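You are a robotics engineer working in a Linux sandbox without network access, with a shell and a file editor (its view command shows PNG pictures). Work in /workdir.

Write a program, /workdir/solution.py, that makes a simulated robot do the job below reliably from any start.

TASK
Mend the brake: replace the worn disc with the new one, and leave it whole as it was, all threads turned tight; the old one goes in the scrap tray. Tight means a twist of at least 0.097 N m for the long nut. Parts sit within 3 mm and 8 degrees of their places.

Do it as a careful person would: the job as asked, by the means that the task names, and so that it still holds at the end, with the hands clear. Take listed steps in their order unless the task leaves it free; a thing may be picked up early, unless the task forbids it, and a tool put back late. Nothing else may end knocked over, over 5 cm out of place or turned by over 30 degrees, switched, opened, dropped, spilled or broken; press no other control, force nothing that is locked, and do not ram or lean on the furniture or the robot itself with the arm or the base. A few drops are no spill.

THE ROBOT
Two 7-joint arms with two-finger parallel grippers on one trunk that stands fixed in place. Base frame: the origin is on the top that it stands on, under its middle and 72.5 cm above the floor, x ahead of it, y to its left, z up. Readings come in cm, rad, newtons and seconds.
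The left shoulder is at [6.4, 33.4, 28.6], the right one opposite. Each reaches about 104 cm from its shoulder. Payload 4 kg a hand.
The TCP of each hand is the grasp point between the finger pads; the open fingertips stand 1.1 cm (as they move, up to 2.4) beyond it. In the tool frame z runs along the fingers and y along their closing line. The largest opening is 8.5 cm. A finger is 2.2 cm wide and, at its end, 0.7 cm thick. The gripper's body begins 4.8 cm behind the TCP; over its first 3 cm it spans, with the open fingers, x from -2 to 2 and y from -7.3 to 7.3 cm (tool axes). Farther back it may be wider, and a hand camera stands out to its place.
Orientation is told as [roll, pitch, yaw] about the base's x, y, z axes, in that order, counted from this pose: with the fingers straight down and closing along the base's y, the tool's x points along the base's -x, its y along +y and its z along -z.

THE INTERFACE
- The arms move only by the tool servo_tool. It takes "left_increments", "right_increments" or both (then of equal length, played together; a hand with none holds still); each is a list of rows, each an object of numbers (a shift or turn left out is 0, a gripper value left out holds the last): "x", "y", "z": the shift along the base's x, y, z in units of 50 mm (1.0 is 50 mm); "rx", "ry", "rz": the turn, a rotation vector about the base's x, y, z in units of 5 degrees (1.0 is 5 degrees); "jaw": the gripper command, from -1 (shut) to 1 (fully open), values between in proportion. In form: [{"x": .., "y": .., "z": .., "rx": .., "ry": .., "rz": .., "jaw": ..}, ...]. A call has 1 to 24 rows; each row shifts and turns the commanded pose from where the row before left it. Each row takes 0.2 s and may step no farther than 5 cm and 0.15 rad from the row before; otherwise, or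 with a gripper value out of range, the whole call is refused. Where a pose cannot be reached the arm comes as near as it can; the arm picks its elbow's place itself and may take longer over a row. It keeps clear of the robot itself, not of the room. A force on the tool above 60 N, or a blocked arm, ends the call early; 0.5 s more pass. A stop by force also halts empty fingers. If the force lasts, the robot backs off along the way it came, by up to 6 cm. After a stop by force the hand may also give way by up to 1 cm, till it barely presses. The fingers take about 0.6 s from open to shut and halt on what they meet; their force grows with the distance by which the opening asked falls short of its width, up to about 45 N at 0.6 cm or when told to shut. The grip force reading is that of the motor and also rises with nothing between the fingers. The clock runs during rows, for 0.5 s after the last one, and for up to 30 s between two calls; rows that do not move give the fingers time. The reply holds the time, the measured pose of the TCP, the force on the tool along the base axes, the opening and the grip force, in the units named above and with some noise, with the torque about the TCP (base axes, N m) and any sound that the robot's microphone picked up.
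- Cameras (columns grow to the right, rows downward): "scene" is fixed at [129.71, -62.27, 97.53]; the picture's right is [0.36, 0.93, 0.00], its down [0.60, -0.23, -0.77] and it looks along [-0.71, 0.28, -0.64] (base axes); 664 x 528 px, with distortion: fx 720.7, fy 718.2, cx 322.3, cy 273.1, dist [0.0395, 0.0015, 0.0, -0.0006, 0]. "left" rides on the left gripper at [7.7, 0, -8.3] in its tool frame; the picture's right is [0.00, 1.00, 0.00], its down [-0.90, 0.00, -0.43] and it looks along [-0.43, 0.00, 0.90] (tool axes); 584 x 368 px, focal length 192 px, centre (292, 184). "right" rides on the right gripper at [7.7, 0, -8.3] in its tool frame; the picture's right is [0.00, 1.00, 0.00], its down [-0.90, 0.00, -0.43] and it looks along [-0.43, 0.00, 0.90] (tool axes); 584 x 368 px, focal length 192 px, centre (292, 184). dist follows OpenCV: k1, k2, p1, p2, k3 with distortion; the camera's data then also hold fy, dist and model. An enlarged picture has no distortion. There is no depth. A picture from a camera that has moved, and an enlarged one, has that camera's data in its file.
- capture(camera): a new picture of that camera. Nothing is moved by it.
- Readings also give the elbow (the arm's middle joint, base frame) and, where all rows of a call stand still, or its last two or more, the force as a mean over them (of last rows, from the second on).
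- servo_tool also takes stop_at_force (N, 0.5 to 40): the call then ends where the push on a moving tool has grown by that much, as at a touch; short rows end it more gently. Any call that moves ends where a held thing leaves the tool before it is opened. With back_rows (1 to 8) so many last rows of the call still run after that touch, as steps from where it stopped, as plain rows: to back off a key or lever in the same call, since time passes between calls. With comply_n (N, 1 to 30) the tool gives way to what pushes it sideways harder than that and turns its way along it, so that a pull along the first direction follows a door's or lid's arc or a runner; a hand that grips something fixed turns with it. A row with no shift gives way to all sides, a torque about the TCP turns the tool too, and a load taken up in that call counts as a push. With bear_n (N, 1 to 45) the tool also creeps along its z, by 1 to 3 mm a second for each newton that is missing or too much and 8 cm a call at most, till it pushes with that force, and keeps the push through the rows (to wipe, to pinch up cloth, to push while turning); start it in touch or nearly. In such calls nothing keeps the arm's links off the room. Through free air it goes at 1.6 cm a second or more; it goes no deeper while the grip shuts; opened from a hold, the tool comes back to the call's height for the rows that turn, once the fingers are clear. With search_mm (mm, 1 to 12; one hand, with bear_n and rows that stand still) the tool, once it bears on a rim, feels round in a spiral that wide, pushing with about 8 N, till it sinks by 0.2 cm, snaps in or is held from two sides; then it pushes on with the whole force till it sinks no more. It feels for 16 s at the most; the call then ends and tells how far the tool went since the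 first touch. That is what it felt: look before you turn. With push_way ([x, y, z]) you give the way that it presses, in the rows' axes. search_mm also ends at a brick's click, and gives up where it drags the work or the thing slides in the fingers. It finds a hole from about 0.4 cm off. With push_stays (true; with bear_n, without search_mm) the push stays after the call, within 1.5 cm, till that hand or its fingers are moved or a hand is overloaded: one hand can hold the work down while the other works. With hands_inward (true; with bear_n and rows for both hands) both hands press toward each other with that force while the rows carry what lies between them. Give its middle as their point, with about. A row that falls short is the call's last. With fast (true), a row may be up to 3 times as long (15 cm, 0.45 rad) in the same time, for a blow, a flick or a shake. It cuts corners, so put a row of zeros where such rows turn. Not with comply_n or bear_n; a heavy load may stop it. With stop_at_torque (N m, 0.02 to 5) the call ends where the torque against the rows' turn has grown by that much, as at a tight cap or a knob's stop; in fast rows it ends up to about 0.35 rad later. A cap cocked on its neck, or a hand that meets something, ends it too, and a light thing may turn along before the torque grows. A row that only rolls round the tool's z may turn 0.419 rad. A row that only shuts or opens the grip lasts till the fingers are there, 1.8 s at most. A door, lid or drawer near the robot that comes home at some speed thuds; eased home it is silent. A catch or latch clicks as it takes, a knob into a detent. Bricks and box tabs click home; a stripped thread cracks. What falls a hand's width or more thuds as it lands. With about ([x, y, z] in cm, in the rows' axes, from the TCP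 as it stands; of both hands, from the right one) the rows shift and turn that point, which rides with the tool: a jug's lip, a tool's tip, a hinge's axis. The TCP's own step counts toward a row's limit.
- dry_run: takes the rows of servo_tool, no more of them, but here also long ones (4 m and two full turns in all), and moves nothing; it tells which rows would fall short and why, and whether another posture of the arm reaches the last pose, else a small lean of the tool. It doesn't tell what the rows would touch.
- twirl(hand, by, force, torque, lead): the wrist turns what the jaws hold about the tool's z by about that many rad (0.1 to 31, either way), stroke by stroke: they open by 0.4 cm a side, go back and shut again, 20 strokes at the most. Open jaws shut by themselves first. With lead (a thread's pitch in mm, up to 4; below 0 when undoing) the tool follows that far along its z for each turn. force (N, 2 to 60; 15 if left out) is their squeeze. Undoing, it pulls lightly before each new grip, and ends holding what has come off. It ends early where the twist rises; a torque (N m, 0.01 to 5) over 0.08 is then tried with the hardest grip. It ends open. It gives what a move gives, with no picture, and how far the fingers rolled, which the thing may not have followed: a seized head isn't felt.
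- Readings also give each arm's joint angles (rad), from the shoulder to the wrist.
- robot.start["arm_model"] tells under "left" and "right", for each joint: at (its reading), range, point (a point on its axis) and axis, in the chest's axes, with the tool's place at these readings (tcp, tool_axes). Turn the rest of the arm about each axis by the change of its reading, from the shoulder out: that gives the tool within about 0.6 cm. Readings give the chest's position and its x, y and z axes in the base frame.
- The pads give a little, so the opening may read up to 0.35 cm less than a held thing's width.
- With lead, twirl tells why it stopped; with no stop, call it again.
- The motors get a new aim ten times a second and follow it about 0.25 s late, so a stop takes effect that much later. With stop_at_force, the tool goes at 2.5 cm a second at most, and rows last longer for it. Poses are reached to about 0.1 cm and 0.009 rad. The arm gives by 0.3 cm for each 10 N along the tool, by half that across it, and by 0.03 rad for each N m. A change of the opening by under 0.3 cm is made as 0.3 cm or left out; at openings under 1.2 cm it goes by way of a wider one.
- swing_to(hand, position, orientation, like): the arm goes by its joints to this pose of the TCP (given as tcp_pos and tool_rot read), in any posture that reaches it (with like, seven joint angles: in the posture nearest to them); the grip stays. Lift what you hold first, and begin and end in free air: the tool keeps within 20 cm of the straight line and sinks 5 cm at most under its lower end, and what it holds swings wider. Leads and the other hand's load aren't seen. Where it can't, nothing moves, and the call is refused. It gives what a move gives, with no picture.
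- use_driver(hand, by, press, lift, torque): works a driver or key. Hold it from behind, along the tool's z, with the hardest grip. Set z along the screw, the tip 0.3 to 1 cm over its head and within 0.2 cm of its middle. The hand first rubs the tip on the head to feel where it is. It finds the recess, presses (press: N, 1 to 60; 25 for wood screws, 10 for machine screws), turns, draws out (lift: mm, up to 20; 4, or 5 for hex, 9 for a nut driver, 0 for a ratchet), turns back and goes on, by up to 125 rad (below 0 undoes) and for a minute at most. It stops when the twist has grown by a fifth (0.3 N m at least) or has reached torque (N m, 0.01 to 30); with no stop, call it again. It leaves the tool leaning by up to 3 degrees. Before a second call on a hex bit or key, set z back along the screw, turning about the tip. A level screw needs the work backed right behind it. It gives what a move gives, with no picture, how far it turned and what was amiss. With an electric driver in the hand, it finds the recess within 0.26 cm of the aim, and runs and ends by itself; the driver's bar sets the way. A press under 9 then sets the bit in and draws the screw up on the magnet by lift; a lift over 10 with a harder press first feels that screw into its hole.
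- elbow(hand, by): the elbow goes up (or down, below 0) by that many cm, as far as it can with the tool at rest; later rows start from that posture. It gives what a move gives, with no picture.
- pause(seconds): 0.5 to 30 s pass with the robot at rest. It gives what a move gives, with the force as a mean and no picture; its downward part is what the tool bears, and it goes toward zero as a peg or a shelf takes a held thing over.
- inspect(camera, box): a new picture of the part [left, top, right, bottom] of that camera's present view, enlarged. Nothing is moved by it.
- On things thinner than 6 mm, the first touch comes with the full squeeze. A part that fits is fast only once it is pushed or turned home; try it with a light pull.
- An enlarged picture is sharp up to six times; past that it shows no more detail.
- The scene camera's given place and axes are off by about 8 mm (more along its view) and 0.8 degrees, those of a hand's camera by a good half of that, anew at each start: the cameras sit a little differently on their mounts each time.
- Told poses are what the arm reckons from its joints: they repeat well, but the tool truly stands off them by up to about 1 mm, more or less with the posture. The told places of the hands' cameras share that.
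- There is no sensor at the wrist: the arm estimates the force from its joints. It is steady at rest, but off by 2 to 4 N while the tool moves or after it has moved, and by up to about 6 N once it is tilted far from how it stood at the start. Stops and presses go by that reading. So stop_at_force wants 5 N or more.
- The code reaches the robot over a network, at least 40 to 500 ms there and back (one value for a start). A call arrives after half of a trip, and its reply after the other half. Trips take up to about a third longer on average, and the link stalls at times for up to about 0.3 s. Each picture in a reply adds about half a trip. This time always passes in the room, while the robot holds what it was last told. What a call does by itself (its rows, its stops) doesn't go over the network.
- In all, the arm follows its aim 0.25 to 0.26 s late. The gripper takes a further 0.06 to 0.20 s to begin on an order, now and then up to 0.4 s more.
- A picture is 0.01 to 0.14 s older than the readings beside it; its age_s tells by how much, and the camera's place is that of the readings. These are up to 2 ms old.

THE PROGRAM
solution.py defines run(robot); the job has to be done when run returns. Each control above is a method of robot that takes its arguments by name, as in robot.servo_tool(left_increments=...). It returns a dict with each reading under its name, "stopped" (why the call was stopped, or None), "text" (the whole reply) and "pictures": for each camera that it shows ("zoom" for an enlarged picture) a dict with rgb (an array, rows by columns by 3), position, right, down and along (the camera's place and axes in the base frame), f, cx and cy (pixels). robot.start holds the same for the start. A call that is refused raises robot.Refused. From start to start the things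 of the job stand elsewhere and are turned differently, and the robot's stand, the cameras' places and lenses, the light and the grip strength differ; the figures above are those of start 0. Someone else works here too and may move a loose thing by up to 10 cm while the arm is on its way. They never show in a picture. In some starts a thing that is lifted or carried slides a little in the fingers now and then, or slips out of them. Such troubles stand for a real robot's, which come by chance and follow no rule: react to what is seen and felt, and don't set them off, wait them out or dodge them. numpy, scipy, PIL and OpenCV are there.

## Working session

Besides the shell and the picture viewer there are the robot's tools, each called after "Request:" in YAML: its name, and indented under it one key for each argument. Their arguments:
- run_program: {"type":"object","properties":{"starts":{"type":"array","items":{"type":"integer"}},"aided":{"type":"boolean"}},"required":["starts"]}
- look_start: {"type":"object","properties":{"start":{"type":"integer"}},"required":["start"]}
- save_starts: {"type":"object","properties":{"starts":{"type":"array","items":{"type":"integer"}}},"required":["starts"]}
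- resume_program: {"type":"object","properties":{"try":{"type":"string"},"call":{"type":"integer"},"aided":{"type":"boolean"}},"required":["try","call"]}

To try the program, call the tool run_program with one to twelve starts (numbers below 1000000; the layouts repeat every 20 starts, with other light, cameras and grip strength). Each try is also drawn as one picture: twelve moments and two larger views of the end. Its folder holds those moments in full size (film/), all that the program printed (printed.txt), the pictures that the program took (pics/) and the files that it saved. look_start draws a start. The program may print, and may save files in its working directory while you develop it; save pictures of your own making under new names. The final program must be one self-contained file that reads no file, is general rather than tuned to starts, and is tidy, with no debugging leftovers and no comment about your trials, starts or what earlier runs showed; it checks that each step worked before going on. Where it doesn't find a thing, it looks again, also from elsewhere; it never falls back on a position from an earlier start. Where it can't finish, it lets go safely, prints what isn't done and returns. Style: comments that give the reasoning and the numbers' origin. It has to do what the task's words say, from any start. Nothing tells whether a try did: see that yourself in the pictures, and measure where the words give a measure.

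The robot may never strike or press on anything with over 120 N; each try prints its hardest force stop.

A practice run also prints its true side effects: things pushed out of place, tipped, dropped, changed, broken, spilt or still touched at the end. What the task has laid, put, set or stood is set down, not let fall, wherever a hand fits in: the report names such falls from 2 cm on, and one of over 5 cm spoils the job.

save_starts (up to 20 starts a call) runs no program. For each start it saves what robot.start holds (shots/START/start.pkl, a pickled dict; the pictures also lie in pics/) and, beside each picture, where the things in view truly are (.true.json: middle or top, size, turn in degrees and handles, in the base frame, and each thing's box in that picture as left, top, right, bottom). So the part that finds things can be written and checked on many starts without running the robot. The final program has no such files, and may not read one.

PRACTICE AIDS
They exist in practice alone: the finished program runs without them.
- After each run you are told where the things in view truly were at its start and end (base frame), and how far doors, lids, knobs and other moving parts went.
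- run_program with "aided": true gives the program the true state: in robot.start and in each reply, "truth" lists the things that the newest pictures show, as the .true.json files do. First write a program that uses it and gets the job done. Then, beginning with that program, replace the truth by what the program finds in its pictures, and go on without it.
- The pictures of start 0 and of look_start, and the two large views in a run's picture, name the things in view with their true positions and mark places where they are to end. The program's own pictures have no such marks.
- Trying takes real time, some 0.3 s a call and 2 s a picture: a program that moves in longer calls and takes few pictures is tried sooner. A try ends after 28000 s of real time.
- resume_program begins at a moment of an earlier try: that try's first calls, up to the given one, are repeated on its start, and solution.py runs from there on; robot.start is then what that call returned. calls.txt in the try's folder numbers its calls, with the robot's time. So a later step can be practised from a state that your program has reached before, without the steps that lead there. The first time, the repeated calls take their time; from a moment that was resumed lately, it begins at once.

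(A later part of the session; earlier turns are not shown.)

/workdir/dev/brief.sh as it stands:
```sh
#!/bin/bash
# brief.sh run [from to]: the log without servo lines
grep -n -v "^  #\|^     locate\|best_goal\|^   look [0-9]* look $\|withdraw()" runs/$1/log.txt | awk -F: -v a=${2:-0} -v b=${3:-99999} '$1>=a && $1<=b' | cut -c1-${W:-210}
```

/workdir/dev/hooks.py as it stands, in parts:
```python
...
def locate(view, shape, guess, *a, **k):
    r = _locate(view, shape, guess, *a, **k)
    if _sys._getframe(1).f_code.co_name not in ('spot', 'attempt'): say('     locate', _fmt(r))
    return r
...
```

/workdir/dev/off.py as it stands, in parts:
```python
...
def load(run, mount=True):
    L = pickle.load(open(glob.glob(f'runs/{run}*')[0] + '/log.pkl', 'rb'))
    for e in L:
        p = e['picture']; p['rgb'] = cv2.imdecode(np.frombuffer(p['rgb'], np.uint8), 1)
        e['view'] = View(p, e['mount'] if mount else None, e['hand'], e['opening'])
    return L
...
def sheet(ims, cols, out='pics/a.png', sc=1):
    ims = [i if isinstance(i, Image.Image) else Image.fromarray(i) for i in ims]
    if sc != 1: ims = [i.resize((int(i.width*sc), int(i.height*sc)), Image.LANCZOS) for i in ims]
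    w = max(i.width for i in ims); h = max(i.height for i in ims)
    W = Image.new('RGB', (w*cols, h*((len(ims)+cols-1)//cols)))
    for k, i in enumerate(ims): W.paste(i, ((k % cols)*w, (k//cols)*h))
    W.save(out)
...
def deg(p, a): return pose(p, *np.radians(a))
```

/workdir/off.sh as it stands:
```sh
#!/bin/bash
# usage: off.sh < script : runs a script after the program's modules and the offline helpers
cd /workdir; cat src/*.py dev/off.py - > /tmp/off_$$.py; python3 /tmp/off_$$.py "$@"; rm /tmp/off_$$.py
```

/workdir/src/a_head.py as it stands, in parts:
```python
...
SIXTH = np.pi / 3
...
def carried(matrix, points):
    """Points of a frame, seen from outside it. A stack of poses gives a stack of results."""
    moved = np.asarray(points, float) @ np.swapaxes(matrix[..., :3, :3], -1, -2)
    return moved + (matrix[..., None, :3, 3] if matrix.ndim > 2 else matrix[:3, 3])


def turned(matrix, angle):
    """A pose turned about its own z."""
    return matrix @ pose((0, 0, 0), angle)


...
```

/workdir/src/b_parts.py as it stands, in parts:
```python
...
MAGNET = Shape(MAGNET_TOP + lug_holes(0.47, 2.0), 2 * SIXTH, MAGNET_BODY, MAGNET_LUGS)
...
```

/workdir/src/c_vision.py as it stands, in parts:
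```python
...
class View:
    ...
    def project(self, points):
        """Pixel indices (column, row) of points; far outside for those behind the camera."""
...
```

Request:
run_program:
  starts: [1000,1001,1002,1003,1004,1005,1006,1007,1008,1011,1015,1017]

```text
start 1000: the program ran to its end; ended at 1535 s after 241 calls; force stops 0; side effects: none; picture: runs/032_start1000/film.png
truly, at the start (base frame, cm): new disc middle [20.6, -31.5, 1.1], turned -94.0 degrees; brake hood middle [35.0, -18.0, 14.0], turned 0.0 degrees; scrap tray top [65.0, -18.7, 0.4], turned -8.0 degrees; leaflet middle [38.6, 8.5, 13.3], turned 10.0 degrees; scrap tray middle [65.0, -18.7, 1.8], turned -8.0 degrees
truly, at the end (base frame, cm): brake hood middle [35.0, -18.0, 14.0], turned -1.0 degrees; worn disc middle [65.0, -18.6, 1.5], turned -22.0 degrees; scrap tray top [65.0, -18.7, 0.4], turned -8.0 degrees; leaflet middle [38.6, 8.5, 13.3], turned 10.0 degrees

start 1001: the program ran to its end; ended at 1518 s after 230 calls; force stops 0; side effects: none; picture: runs/032_start1001/film.png
truly, at the start (base frame, cm): new disc middle [31.2, -17.4, 1.1], turned 9.0 degrees; brake hood middle [55.0, -18.0, 14.0], turned 0.0 degrees; scrap tray top [85.7, -13.1, 0.4], turned -14.0 degrees; leaflet middle [48.1, 11.7, 13.3], turned -14.0 degrees
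truly, at the end (base frame, cm): new disc middle [55.0, -18.0, 11.6], turned 3.0 degrees; brake hood middle [55.0, -18.0, 14.0], turned 1.0 degrees; worn disc middle [83.6, -12.4, 1.5], turned -29.0 degrees; scrap tray top [85.7, -13.1, 0.4], turned -14.0 degrees; leaflet middle [48.1, 11.7, 13.3], turned -14.0 degrees

start 1002: the program ran to its end; ended at 1545 s after 252 calls; force stops 0; side effects: none; picture: runs/032_start1002/film.png
truly, at the start (base frame, cm): new disc middle [29.6, -9.5, 1.1], turned 143.0 degrees; brake hood middle [45.0, -18.0, 14.0], turned 0.0 degrees; scrap tray top [73.1, -24.3, 0.4], turned -11.0 degrees; leaflet middle [34.3, 11.9, 13.3], turned 12.0 degrees; scrap tray middle [73.1, -24.3, 1.8], turned -11.0 degrees
truly, at the end (base frame, cm): brake hood middle [45.0, -18.0, 14.0], turned 1.0 degrees; worn disc middle [73.0, -24.2, 1.5], turned -11.0 degrees; scrap tray top [73.2, -24.3, 0.4], turned -11.0 degrees; leaflet middle [34.3, 11.9, 13.3], turned 12.0 degrees
Trying again: the magnet slipped out of the fingers.

start 1003: the program ran to its end; ended at 1559 s after 236 calls; force stops 0; side effects: none; picture: runs/032_start1003/film.png
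truly, at the start (base frame, cm): new disc middle [25.8, -24.3, 1.1], turned -57.0 degrees; brake hood middle [45.0, -18.0, 14.0], turned 0.0 degrees; scrap tray top [63.5, -13.6, 0.4], turned 4.0 degrees; leaflet middle [27.9, 12.9, 13.3], turned 0.0 degrees; scrap tray middle [63.5, -13.6, 1.8], turned 4.0 degrees
truly, at the end (base frame, cm): new disc middle [45.0, -18.0, 11.6], turned 60.0 degrees; brake hood middle [45.0, -18.0, 14.0], turned 1.0 degrees; worn disc middle [63.5, -13.5, 1.5], turned -10.0 degrees; scrap tray top [63.5, -13.6, 0.4], turned 4.0 degrees; scrap tray middle [63.5, -13.6, 1.8], turned 4.0 degrees; leaflet middle [27.9, 12.9, 13.3], turned 0.0 degrees

start 1004: the program ran to its end; ended at 1573 s after 236 calls; force stops 0; side effects: none; picture: runs/032_start1004/film.png
truly, at the start (base frame, cm): new disc middle [17.5, -21.5, 1.1], turned 166.0 degrees; brake hood middle [45.0, -18.0, 14.0], turned 0.0 degrees; scrap tray top [78.0, -17.5, 0.4], turned -18.0 degrees; leaflet middle [32.4, 10.2, 13.3], turned 17.0 degrees
truly, at the end (base frame, cm): brake hood middle [45.0, -18.0, 14.0], turned 0.0 degrees; worn disc middle [75.8, -16.9, 1.5], turned -16.0 degrees; scrap tray top [78.0, -17.5, 0.4], turned -18.0 degrees; leaflet middle [32.4, 10.2, 13.3], turned 17.0 degrees

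start 1005: the program ran to its end; ended at 1535 s after 240 calls; force stops 0; side effects: none; picture: runs/032_start1005/film.png
truly, at the start (base frame, cm): new disc middle [34.4, -28.5, 1.1], turned 52.0 degrees; brake hood middle [55.0, -18.0, 14.0], turned 0.0 degrees; scrap tray top [88.9, -16.1, 0.4], turned 7.0 degrees; leaflet middle [60.1, 17.5, 13.3], turned 12.0 degrees
truly, at the end (base frame, cm): new disc middle [55.0, -18.0, 11.6], turned 58.0 degrees; brake hood middle [55.0, -18.0, 14.0], turned 15.0 degrees; worn disc middle [86.9, -16.3, 1.5], turned -21.0 degrees; scrap tray top [88.9, -16.0, 0.4], turned 7.0 degrees; leaflet middle [60.1, 17.5, 13.3], turned 12.0 degrees
Trying again: the new disc slipped out of the fingers.

start 1006: the program ran to its end; ended at 1491 s after 233 calls; force stops 0; side effects: none; picture: runs/032_start1006/film.png
truly, at the start (base frame, cm): new disc middle [15.7, -22.7, 1.1], turned 153.0 degrees; brake hood middle [35.0, -18.0, 14.0], turned 0.0 degrees; scrap tray top [62.7, -23.3, 0.4], turned 4.0 degrees; leaflet middle [35.4, 8.7, 13.3], turned 18.0 degrees
truly, at the end (base frame, cm): brake hood middle [35.0, -18.0, 14.0], turned 0.0 degrees; worn disc middle [62.7, -23.2, 1.5], turned -10.0 degrees; scrap tray top [62.7, -23.3, 0.4], turned 4.0 degrees; leaflet middle [35.4, 8.7, 13.3], turned 18.0 degrees

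start 1007: the program ran to its end; ended at 1521 s after 228 calls; force stops 0; side effects: none; picture: runs/032_start1007/film.png
truly, at the start (base frame, cm): new disc middle [32.5, -32.4, 1.1], turned -42.0 degrees; brake hood middle [35.0, -18.0, 14.0], turned 0.0 degrees; scrap tray top [67.4, -28.3, 0.4], turned 4.0 degrees; leaflet middle [30.7, 5.5, 13.3], turned -11.0 degrees
truly, at the end (base frame, cm): new disc middle [35.0, -18.0, 11.6], turned 0.0 degrees; brake hood middle [35.0, -18.0, 14.0], turned -3.0 degrees; worn disc middle [67.4, -28.2, 1.5], turned -26.0 degrees; scrap tray top [67.4, -28.3, 0.4], turned 4.0 degrees; leaflet middle [30.7, 5.5, 13.3], turned -11.0 degrees

start 1008: the program ran to its end; ended at 1583 s after 265 calls; force stops 0; side effects: none; picture: runs/032_start1008/film.png
truly, at the start (base frame, cm): new disc middle [22.0, -29.5, 1.1], turned 73.0 degrees; brake hood middle [45.0, -18.0, 14.0], turned 0.0 degrees; scrap tray top [72.0, -16.4, 0.4], turned 12.0 degrees; leaflet middle [41.6, 4.9, 13.3], turned -3.0 degrees
truly, at the end (base frame, cm): new disc middle [45.0, -18.0, 11.6], turned 62.0 degrees; brake hood middle [45.0, -18.0, 14.0], turned 1.0 degrees; worn disc middle [72.1, -16.5, 1.5], turned -3.0 degrees; scrap tray top [72.0, -16.4, 0.4], turned 12.0 degrees; leaflet middle [41.6, 4.9, 13.3], turned -3.0 degrees
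Trying again: the long nut 3 is not where it was.

start 1011: the program ran to its end; ended at 1467 s after 236 calls; force stops 0; side effects: none; picture: runs/032_start1011/film.png
truly, at the start (base frame, cm): new disc middle [23.2, -34.0, 1.1], turned -131.0 degrees; brake hood middle [13.0, -15.0, 14.0], turned 90.0 degrees; scrap tray top [16.6, 12.6, 0.4], turned 96.0 degrees
truly, at the end (base frame, cm): new disc middle [13.0, -15.0, 11.6], turned -89.0 degrees; brake magnet middle [12.1, -14.6, 13.3], turned 62.0 degrees; long nut middle [8.0, -15.0, 14.4], turned 90.0 degrees; long nut middle [15.5, -19.3, 14.4], turned 89.0 degrees; long nut middle [15.5, -10.7, 14.4], turned -91.0 degrees; brake hood middle [13.0, -15.0, 14.0], turned 93.0 degrees; worn disc middle [16.8, 12.7, 1.5], turned 66.0 degrees; scrap tray top [16.6, 12.6, 0.4], turned 96.0 degrees
Trying again: the long nut 2 slipped out of the fingers.

start 1015: the program ran to its end; ended at 1473 s after 245 calls; force stops 0; side effects: none; picture: runs/032_start1015/film.png
truly, at the start (base frame, cm): new disc middle [25.9, -40.4, 1.1], turned -98.0 degrees; brake hood middle [18.0, -15.0, 14.0], turned 90.0 degrees; scrap tray top [19.3, 16.4, 0.4], turned 113.0 degrees
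truly, at the end (base frame, cm): new disc middle [18.0, -15.0, 11.6], turned -152.0 degrees; brake hood middle [18.0, -15.0, 14.1], turned 94.0 degrees; worn disc middle [19.4, 16.5, 1.5], turned 132.0 degrees; scrap tray top [19.3, 16.4, 0.4], turned 113.0 degrees

start 1017: the program ran to its end; ended at 1550 s after 232 calls; force stops 0; side effects: none; picture: runs/032_start1017/film.png
truly, at the start (base frame, cm): new disc middle [27.0, -11.0, 1.1], turned 166.0 degrees; brake hood middle [18.0, 5.0, 14.0], turned 90.0 degrees; scrap tray top [22.0, 24.3, 0.4], turned 91.0 degrees; scrap tray middle [22.0, 24.3, 1.8], turned 91.0 degrees
truly, at the end (base frame, cm): new disc middle [18.0, 5.0, 11.6], turned -149.0 degrees; brake hood middle [18.0, 5.0, 14.0], turned 90.0 degrees; worn disc middle [22.0, 24.3, 1.5], turned 105.0 degrees; scrap tray top [22.0, 24.3, 0.4], turned 91.0 degrees; scrap tray middle [22.0, 24.3, 1.8], turned 91.0 degrees
```

```bash
cd /workdir && W=220 dev/brief.sh 032_start1011 | sed -n '/STEP 5/,$p' | head -90
```

```text
162:STEP 5 take off the magnet
163: best_hold(magnet) -> ([13.1,-15.01,11.35]@[-30.0,0.0,0.0],.,[-0.23,0.4,5.22]@[120.0,25.0,0.0]) 
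167: best_hold(magnet) -> ([13.07,-15.0,11.35]@[-58.4,0.0,0.0],.,[-0.4,0.23,5.22]@[150.0,25.0,0.0]) 
174: pick(magnet) -> True 
176:   look 29 check_grasp 
177: check_grasp magnet 0.61/0.61 fit [1.83,-0.16,-5.0]@[-147.5,21.4,13.5] was [1.75,-0.0,-4.91]@[-147.5,21.4,13.5] 
180:   look 30 check_grasp 
181: check_grasp magnet 0.36/0.59 fit [1.91,-0.09,-4.9]@[-147.7,22.4,13.3] was [1.75,-0.0,-4.91]@[-147.5,21.4,13.5] 
187: set_down() -> True 
190: park() -> True 
191: take_off(magnet) -> None 
192:STEP 6 put the worn disc in the scrap tray
193:STATE step 109
195:   look 32 uncover 
197: best_hold(worn disc) -> ([13.08,-14.97,10.5]@[28.8,0.0,0.0],.,[-0.0,-0.11,3.45]@[90.0,-10.0,0.0]) 
204: pick(worn disc) -> True 
206:   look 34 check_grasp 
207: check_grasp worn disc 0.98/0.98 fit [-0.54,-0.12,-3.36]@[-89.9,-0.4,-9.8] was [-0.56,0.0,-3.35]@[-89.9,-0.5,-9.9] 
210:   look 35 check_grasp 
211: check_grasp worn disc 0.97/0.97 fit [-0.54,-0.13,-3.37]@[-89.9,-0.5,-9.8] was [-0.56,0.0,-3.35]@[-89.9,-0.5,-9.9] 
215:   look 37 check_grasp 
216: check_grasp worn disc 0.98/1.00 fit [-0.44,-0.11,-3.42]@[-89.8,-0.4,-9.2] was [-0.56,0.0,-3.35]@[-89.9,-0.5,-9.9] 
222: set_down() -> True 
225: scrap() -> None 
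226:STEP 7 fit the new disc
227:STATE step 129
228: take_off(new disc) -> None 
229: best_hold(new disc) -> ([23.25,-33.93,0.0]@[-12.3,0.0,0.0],.,[0.0,0.0,3.29]@[90.0,0.0,0.0]) 
236: pick(new disc) -> True 
238:   look 40 check_grasp 
239: check_grasp new disc 0.99/0.99 fit [0.03,-0.08,-3.34]@[-89.8,0.1,-0.1] was [0.0,-0.0,-3.29]@[-89.9,0.1,-0.1] 
242:   look 41 check_grasp 
243: check_grasp new disc 0.90/0.97 fit [0.03,-0.11,-3.33]@[-89.1,0.0,1.7] was [0.0,-0.0,-3.29]@[-89.9,0.1,-0.1] 
252: put_on(new disc) -> None 
253:STEP 8 fit the magnet
254: take_off(magnet) -> None 
255: best_hold(magnet) -> ([18.0,-45.94,-0.0]@[-61.0,0.0,0.0],.,[-0.2,0.2,5.21]@[135.0,20.0,0.0]) 
263: pick(magnet) -> True 
265:   look 44 check_grasp 
266: check_grasp magnet 0.87/0.88 fit [1.63,-0.1,-5.08]@[-132.7,13.7,14.5] was [1.58,-0.0,-5.01]@[-132.9,14.0,14.6] 
269:   look 45 check_grasp 
270: check_grasp magnet 0.83/0.83 fit [1.63,-0.12,-5.05]@[-132.8,14.0,14.7] was [1.58,-0.0,-5.01]@[-132.9,14.0,14.6] 
280: put_on(magnet) -> None 
281:STEP 9 fit the long nut 1
282:STATE step 161
283: take_off(long nut 1) -> None 
284: best_hold(long nut 1) -> ([24.97,-20.76,0.0]@[-28.4,0.0,0.0],.,[0.0,0.0,3.25]@[180.0,0.0,0.0]) 
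291: pick(long nut 1) -> True 
293:   look 48 check_grasp 
294: check_grasp long nut 1 0.87/0.87 fit [0.09,-0.1,-3.17]@[-179.8,-0.0,-0.2] was [0.09,-0.0,-3.22]@[-179.8,0.1,0.1] 
297:   look 49 check_grasp 
298: check_grasp long nut 1 0.89/0.95 fit [0.19,-0.13,-3.19]@[-179.9,-0.2,-0.6] was [0.09,0.0,-3.22]@[-179.8,0.1,0.1] 
310: put_on(long nut 1) -> None 
311:STEP 10 fit the long nut 2
312: take_off(long nut 2) -> None 
313: best_hold(long nut 2) -> ([21.49,-26.65,0.0]@[3.4,0.0,0.0],.,[0.0,0.0,3.25]@[120.0,0.0,0.0]) 
320: pick(long nut 2) -> True 
322:   look 52 check_grasp 
323: check_grasp long nut 2 0.85/0.85 fit [-0.07,-0.08,-3.26]@[-119.9,-0.0,-0.1] was [-0.06,-0.0,-3.28]@[-120.0,-0.1,0.1] 
326:   look 53 check_grasp 
327: check_grasp long nut 2 0.80/0.85 fit [-0.16,-0.04,-3.53]@[-120.2,1.3,0.9] was [-0.06,0.0,-3.28]@[-120.0,-0.1,0.1] CHANGED [-0.08,-0.04,-3.67]@[-120.0,0.1,-0.1]
340: put_on(long nut 2) -> None 
341:STEP 11 fit the long nut 3
342: take_off(long nut 3) -> None 
343: best_hold(long nut 3) -> ([24.99,-24.77,-0.0]@[-61.3,0.0,0.0],.,[0.0,0.0,3.25]@[180.0,0.0,0.0]) 
350: pick(long nut 3) -> True 
352:   look 56 check_grasp 
353: check_grasp long nut 3 0.86/0.87 fit [0.01,-0.12,-3.17]@[179.5,1.9,-0.4] was [0.02,-0.0,-3.26]@[-179.7,0.2,0.2] 
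356:   look 57 check_grasp 
357: check_grasp long nut 3 0.88/0.88 fit [-0.01,-0.06,-3.19]@[-179.7,-0.0,-0.0] was [0.02,0.0,-3.26]@[-179.7,0.2,0.2] 
369: put_on(long nut 3) -> None 
370:STEP 12 fit the hood
371:STATE step 216
372: take_off(hood) -> None 
373: best_hold(hood) -> ([26.99,-1.9,0.0]@[15.1,0.0,0.0],.,[0.0,0.0,9.4]@[105.0,0.0,0.0]) 
382: pick(hood) -> True 
384:   look 60 check_grasp 
385: check_grasp hood 0.88/0.88 fit [0.01,-0.09,-9.46]@[-104.6,-0.1,-0.1] was [0.0,-0.0,-9.46]@[-104.6,-0.1,-0.1] 
388:   look 61 check_grasp 
389: check_grasp hood 0.83/0.83 fit [0.02,-0.11,-9.44]@[-104.6,-0.1,-0.1] was [0.0,0.0,-9.46]@[-104.6,-0.1,-0.1] 
400: put_on(hood) -> None 
401:STATE finish 235
404:cpu 38.095996722
```

```bash
cd /workdir && W=220 dev/brief.sh 032_start1005 | grep "hood\|STATE\|TROUBLE\|hunt"; grep -h "snap" runs/032_start1015/log.txt | cut -c1-400
```

```text
5:   look 0 sight_hood 
10:   look 2 sight_hood 
13:   look 3 sight_hood 
16:   look 4 sight_hood 
24:STEP 1 take off the hood
25: best_hold(hood) -> ([54.98,-18.06,9.7]@[0.0,0.0,0.0],.,[0.0,0.0,9.4]@[-165.0,0.0,0.0]) 
32: pick(hood) -> True 
35: check_grasp hood 0.85/0.86 fit [-0.03,0.05,-9.44]@[165.0,-0.4,0.2] was [-0.03,-0.0,-9.43]@[165.0,-0.3,0.0] 
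39: check_grasp hood 0.95/0.95 fit [-0.04,0.06,-9.42]@[165.0,-0.3,0.1] was [-0.03,-0.0,-9.43]@[165.0,-0.3,0.0] 
49: take_off(hood) -> None 
173:STATE step 103
207:STATE step 123
218: TROUBLE in put_on the new disc slipped out of the fingers
219:STATE recover 129
228: hunt(new disc) -> None [34.38,-28.61,0.0]@[-6.2,0.0,0.0]
233: identify(hood) -> True [ 36.8 -15.4   4.3] [37.21,-15.16,0.0]@[0.0,0.0,0.0] mounted False
234: hunt(hood) -> None [37.21,-15.16,0.0]@[0.0,0.0,0.0]
290:STATE step 168
377:STEP 12 fit the hood
378:STATE step 222
379: take_off(hood) -> None 
380: best_hold(hood) -> ([37.21,-15.16,0.0]@[0.0,0.0,0.0],.,[0.0,0.0,9.4]@[-150.0,0.0,0.0]) 
387: pick(hood) -> True 
390: check_grasp hood 0.91/0.91 fit [0.01,0.03,-9.51]@[150.0,0.0,0.2] was [-0.01,-0.0,-9.46]@[150.0,-0.0,0.2] 
394: check_grasp hood 0.87/0.88 fit [0.06,-0.01,-9.47]@[150.0,0.2,0.1] was [-0.01,0.0,-9.46]@[150.0,-0.0,0.2] 
405: put_on(hood) -> None 
406:STATE finish 239
  #240 1467s press<seat<put_on n12 {'push_way': [0,0,-1],'bear_n': 35} p[18.12,-15.22,18.82] r[0.003,0.009,1.845] F[-10.5,7.7,34.6] o3.72 q[1.1,0.6,-0.3,1.5,0.2,1.1,-0.2]  ['heard: snap']
```

```bash
cd /workdir && sed -n '163,190p;264,281p' runs/032_start1011/log.txt | cut -c1-260; grep -n "uncover" -A2 runs/032_start1011/log.txt | head; ./off.sh <<'E'
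L = load('032_start1011')
ks = [9, 27, 28, 29, 31, 46]
for k in range(7,47): print(k, L[k]['where'], end='; ')
sheet([L[k]['view'].rgb for k in ks], 2)
E
```

```text
 best_hold(magnet) -> ([13.1,-15.01,11.35]@[-30.0,0.0,0.0],.,[-0.23,0.4,5.22]@[120.0,25.0,0.0]) 
  #93 746s travel<_chaos_travel<approach n12  p[13.15,-12.45,21.11] r[0.005,0.436,1.574] F[2.1,1.1,0.6] o5.6 q[0.9,0.3,-0.6,2.0,0.2,0.4,0.0]  
   look 27 look 
     locate ([13.07,-15.0,11.35]@[-58.4,0.0,0.0],0.63)
 best_hold(magnet) -> ([13.07,-15.0,11.35]@[-58.4,0.0,0.0],.,[-0.4,0.23,5.22]@[150.0,25.0,0.0]) 
  #95 747s travel<_chaos_travel<approach n1  p[13.05,-12.48,21.08] r[0.009,0.436,1.602] F[1.4,0.9,0.4] o5.6 q[0.9,0.3,-0.6,2.0,0.2,0.4,-0.0]  
   look 28 look 
     locate ([13.09,-15.01,11.35]@[-58.9,0.0,0.0],0.74)
  #97 748s go<approach<pick n1  p[13.03,-13.28,19.26] r[0.009,0.437,1.592] F[1.7,1.0,0.6] o5.6 q[1.0,0.3,-0.5,2.1,0.2,0.4,-0.1]  
  #98 750s lower<approach<pick n9 {'stop_at_force': 6.0} p[13.04,-14.54,16.52] r[0.007,0.437,1.592] F[1.1,1.3,0.3] o5.6 q[1.0,0.4,-0.4,2.1,0.3,0.3,-0.1]  
  #99 752s jaw<pick<take_off n1  p[13.0,-14.51,16.54] r[0.007,0.438,1.592] F[0.7,0.3,0.0] o4.0 q[1.0,0.4,-0.4,2.1,0.3,0.3,-0.1]  
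 pick(magnet) -> True 
  #100 755s rise<lift<take_off n10  p[13.12,-14.54,21.23] r[0.007,0.437,1.592] F[1.6,0.3,-7.1] o4.0 q[0.9,0.3,-0.5,2.0,0.2,0.5,-0.0]  
   look 29 check_grasp 
 check_grasp magnet 0.61/0.61 fit [1.83,-0.16,-5.0]@[-147.5,21.4,13.5] was [1.75,-0.0,-4.91]@[-147.5,21.4,13.5] 
 best_goal() -> [17.93,-45.83,0.0]@[-90.0,0.0,0.0] 
  #102 761s travel<_chaos_travel<bring n18  p[18.17,-45.4,9.85] r[0.009,0.438,1.053] F[0.9,0.7,-6.5] o4.0 q[1.2,1.2,-0.6,0.6,0.3,1.1,0.7]  
   look 30 check_grasp 
 check_grasp magnet 0.36/0.59 fit [1.91,-0.09,-4.9]@[-147.7,22.4,13.3] was [1.75,-0.0,-4.91]@[-147.5,21.4,13.5] 
  #104 763s go<set_down<park n1  p[18.16,-45.4,9.38] r[0.009,0.438,1.053] F[1.5,0.0,-6.1] o4.0 q[1.2,1.2,-0.6,0.6,0.3,1.1,0.7]  
  #105 766s lower<set_down<park n19 {'stop_at_force': 6.0} p[18.18,-45.44,5.19] r[0.007,0.438,1.053] F[1.3,0.5,-3.3] o4.0 q[1.1,1.3,-0.6,0.6,0.3,1.0,0.7] stopped in row 15 (left hand): the force on the tool changed by as much as was asked; the commanded pose n
  #106 768s lower<set_down<park n9 {'stop_at_force': 6.0} p[18.16,-45.5,5.23] r[0.007,0.438,1.053] F[1.1,1.7,-2.6] o4.0 q[1.1,1.3,-0.6,0.6,0.3,1.0,0.7] stopped in row 4 (left hand): the force on the tool changed by as much as was asked; the commanded pose now 
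  #107 769s jaw<let_go<set_down n1  p[18.16,-45.45,5.09] r[0.007,0.438,1.053] F[1.9,0.6,0.2] o5.65 q[1.1,1.3,-0.6,0.6,0.3,1.0,0.7]  
  #108 771s go<let_go<set_down n6  p[19.26,-43.64,9.65] r[0.007,0.44,1.053] F[1.1,0.2,-1.4] o5.65 q[1.1,1.2,-0.6,0.7,0.3,1.0,0.7]  
 set_down() -> True 
   look 31 look 
     locate ([18.0,-45.94,-0.0]@[-61.0,0.0,0.0],0.95)
 park() -> True 
  #151 841s rise<lift<take n5  p[18.12,-45.74,6.67] r[0.002,0.351,1.286] F[0.2,0.6,-7.3] o3.95 q[1.2,1.3,-0.5,0.6,0.3,1.0,0.4]  
   look 44 check_grasp 
 check_grasp magnet 0.87/0.88 fit [1.63,-0.1,-5.08]@[-132.7,13.7,14.5] was [1.58,-0.0,-5.01]@[-132.9,14.0,14.6] 
 best_goal() -> [12.98,-15.01,11.35]@[-58.9,0.0,0.0] 
  #153 846s travel<_chaos_travel<bring n20  p[13.02,-14.83,23.26] r[0.007,0.349,1.318] F[2.9,-0.1,-7.0] o3.95 q[0.8,0.4,-0.6,1.8,0.1,0.7,0.3]  
   look 45 check_grasp 
 check_grasp magnet 0.83/0.83 fit [1.63,-0.12,-5.05]@[-132.8,14.0,14.7] was [1.58,-0.0,-5.01]@[-132.9,14.0,14.6] 
 best_goal() -> [12.98,-15.01,11.35]@[-58.9,0.0,0.0] 
  #155 847s go<seat<put_on n1  p[12.96,-14.85,20.81] r[0.005,0.352,1.318] F[1.4,1.5,-4.9] o3.95 q[0.8,0.4,-0.6,1.9,0.1,0.6,0.3]  
  #156 848s go<seat<put_on n1  p[13.07,-14.8,20.84] r[0.005,0.353,1.326] F[1.3,1.1,-5.3] o3.95 q[0.8,0.4,-0.6,1.9,0.1,0.6,0.3]  
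  #157 852s lower<seat<put_on n18 {'stop_at_force': 6.0} p[13.09,-14.72,16.57] r[-0.005,0.353,1.325] F[0.3,1.1,-4.9] o3.95 q[0.9,0.5,-0.6,1.9,0.2,0.5,0.3] stopped in row 18 (left hand): the force on the tool changed by as much as was asked; the commanded pose 
  #158 854s lower<seat<put_on n2 {'stop_at_force': 6.0} p[13.11,-14.76,16.56] r[-0.002,0.353,1.325] F[-0.1,1.3,-5.4] o3.95 q[0.9,0.5,-0.6,1.9,0.2,0.5,0.3] stopped in row 2 (left hand): the force on the tool changed by as much as was asked; the commanded pose n
  #159 855s jaw<let_go<put_on n1  p[13.1,-14.77,16.57] r[-0.004,0.352,1.323] F[0.4,1.1,0.0] o5.6 q[0.9,0.5,-0.6,1.9,0.2,0.5,0.3]  
  #160 856s go<let_go<put_on n6  p[13.53,-13.13,21.28] r[-0.004,0.354,1.323] F[-0.2,1.6,-1.1] o5.6 q[0.8,0.4,-0.7,1.9,0.1,0.6,0.4]  
   look 46 look 
     locate ([13.12,-15.07,11.35]@[-58.3,0.0,0.0],0.74)
 put_on(magnet) -> None 
STEP 9 fit the long nut 1
53:  #32 63s travel<_chaos_travel<uncover n12  p[12.83,-14.79,21.51] r[-0.002,-0.004,1.716] F[2.7,2.3,1.8] o8.53 q[1.4,0.5,-0.0,1.5,0.0,1.1,-0.0]  
54:   look 10 uncover 
55-     locate ([13.1,-15.01,11.35]@[-30.0,0.0,0.0],0.83)
56-     locate ([15.6,-10.7,13.35]@[30.7,0.0,0.0],0.87)
--
194:  #110 776s travel<_chaos_travel<uncover n16  p[12.95,-14.78,21.49] r[0.002,0.002,1.71] F[1.5,0.5,0.1] o8.53 q[1.2,0.5,-0.4,1.5,0.2,1.1,-0.2]  
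195:   look 32 uncover 
196-     locate ([13.08,-14.97,10.5]@[28.8,0.0,0.0],0.86)
197- best_hold(worn disc) -> ([13.08,-14.97,10.5]@[28.8,0.0,0.0],.,[-0.0,-0.11,3.45]@[90.0,-10.0,0.0]) 
7 check_grasp; 8 check_grasp; 9 look; 10 uncover; 11 look; 12 check_grasp; 13 check_grasp; 14 look; 15 look; 16 check_grasp; 17 look; 18 look; 19 look; 20 look; 21 look; 22 look; 23 look; 24 check_grasp; 25 check_grasp; 26 look; 27 look; 28 look; 29 check_grasp; 30 check_grasp; 31 look; 32 uncover; 33 look; 34 check_grasp; 35 check_grasp; 36 look; 37 check_grasp; 38 look; 39 look; 40 check_grasp; 41 check_grasp; 42 look; 43 look; 44 check_grasp; 45 check_grasp; 46 look; 
```

View /workdir/pics/a.png

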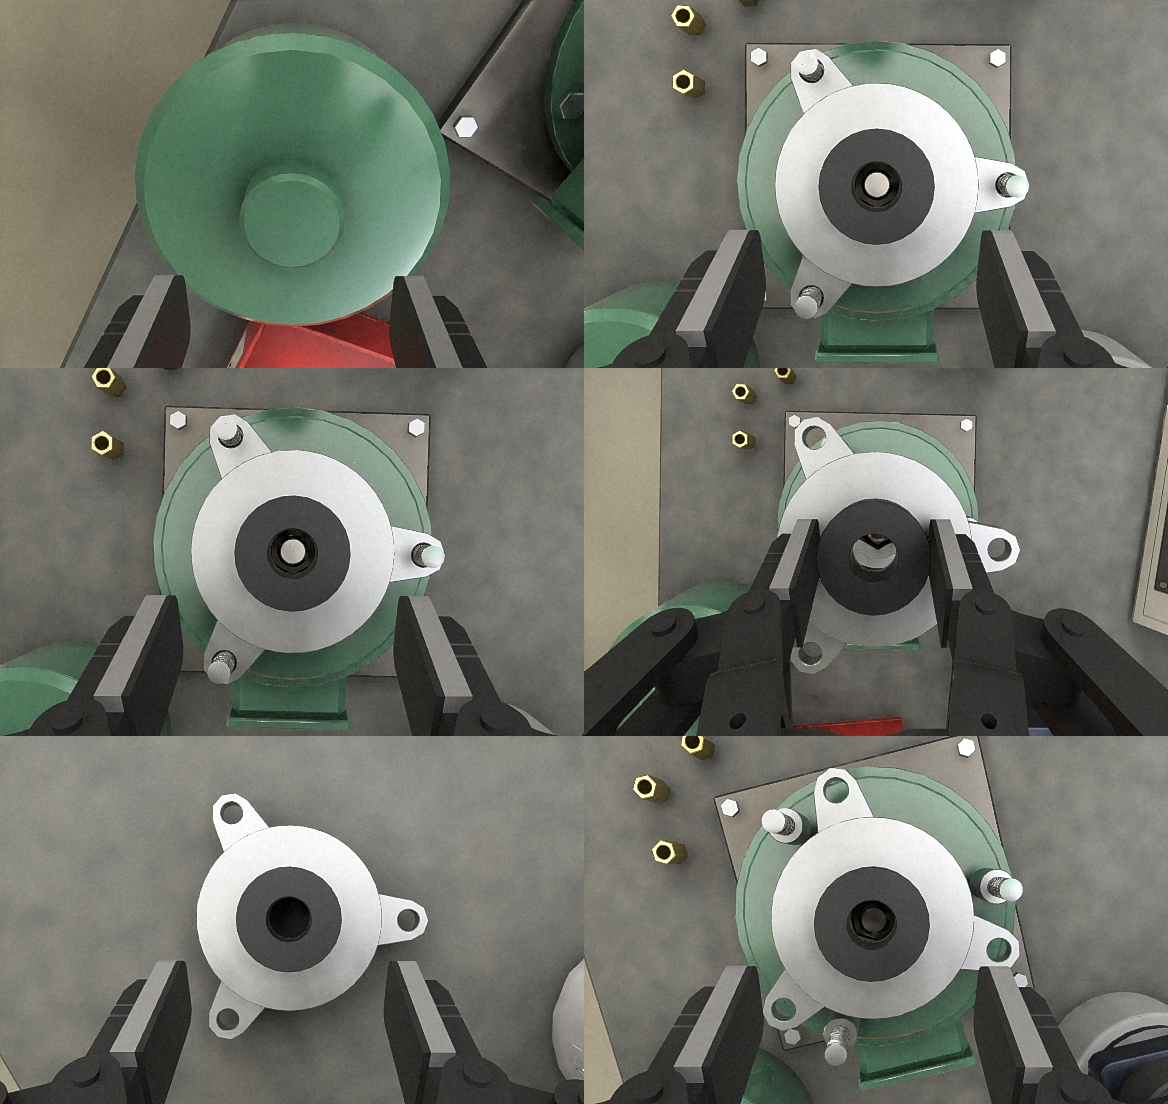

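```bash
cd /workdir && ./off.sh <<'E'
L = load('032_start1011')
v = L[31]['view']; w, s = locate(v, MAGNET, deg((18,-45.94,0),(-61,0,0)), 0.3)
ims=[]
for k in range(3):
    xs, ys = np.meshgrid(np.linspace(-2,2,500), np.linspace(6.5,2.5,500))
    pts = carried(turned(w, k*2*SIXTH), np.dstack([xs,ys,0*xs+2.0]))
    px = v.project(pts).astype(np.float32)
    im = Image.fromarray(cv2.remap(v.rgb, px[...,0], px[...,1], cv2.INTER_CUBIC)); d = ImageDraw.Draw(im)
    for g in np.arange(-2,2.1,0.5):
        d.line([( (g+2)*125,0),((g+2)*125,500)], fill=(255,0,0)); d.line([(0,(g+2)*125),(500,(g+2)*125)], fill=(255,0,0))
    ims.append(im)
sheet(ims,3)
E
```

```text
(no output)
```

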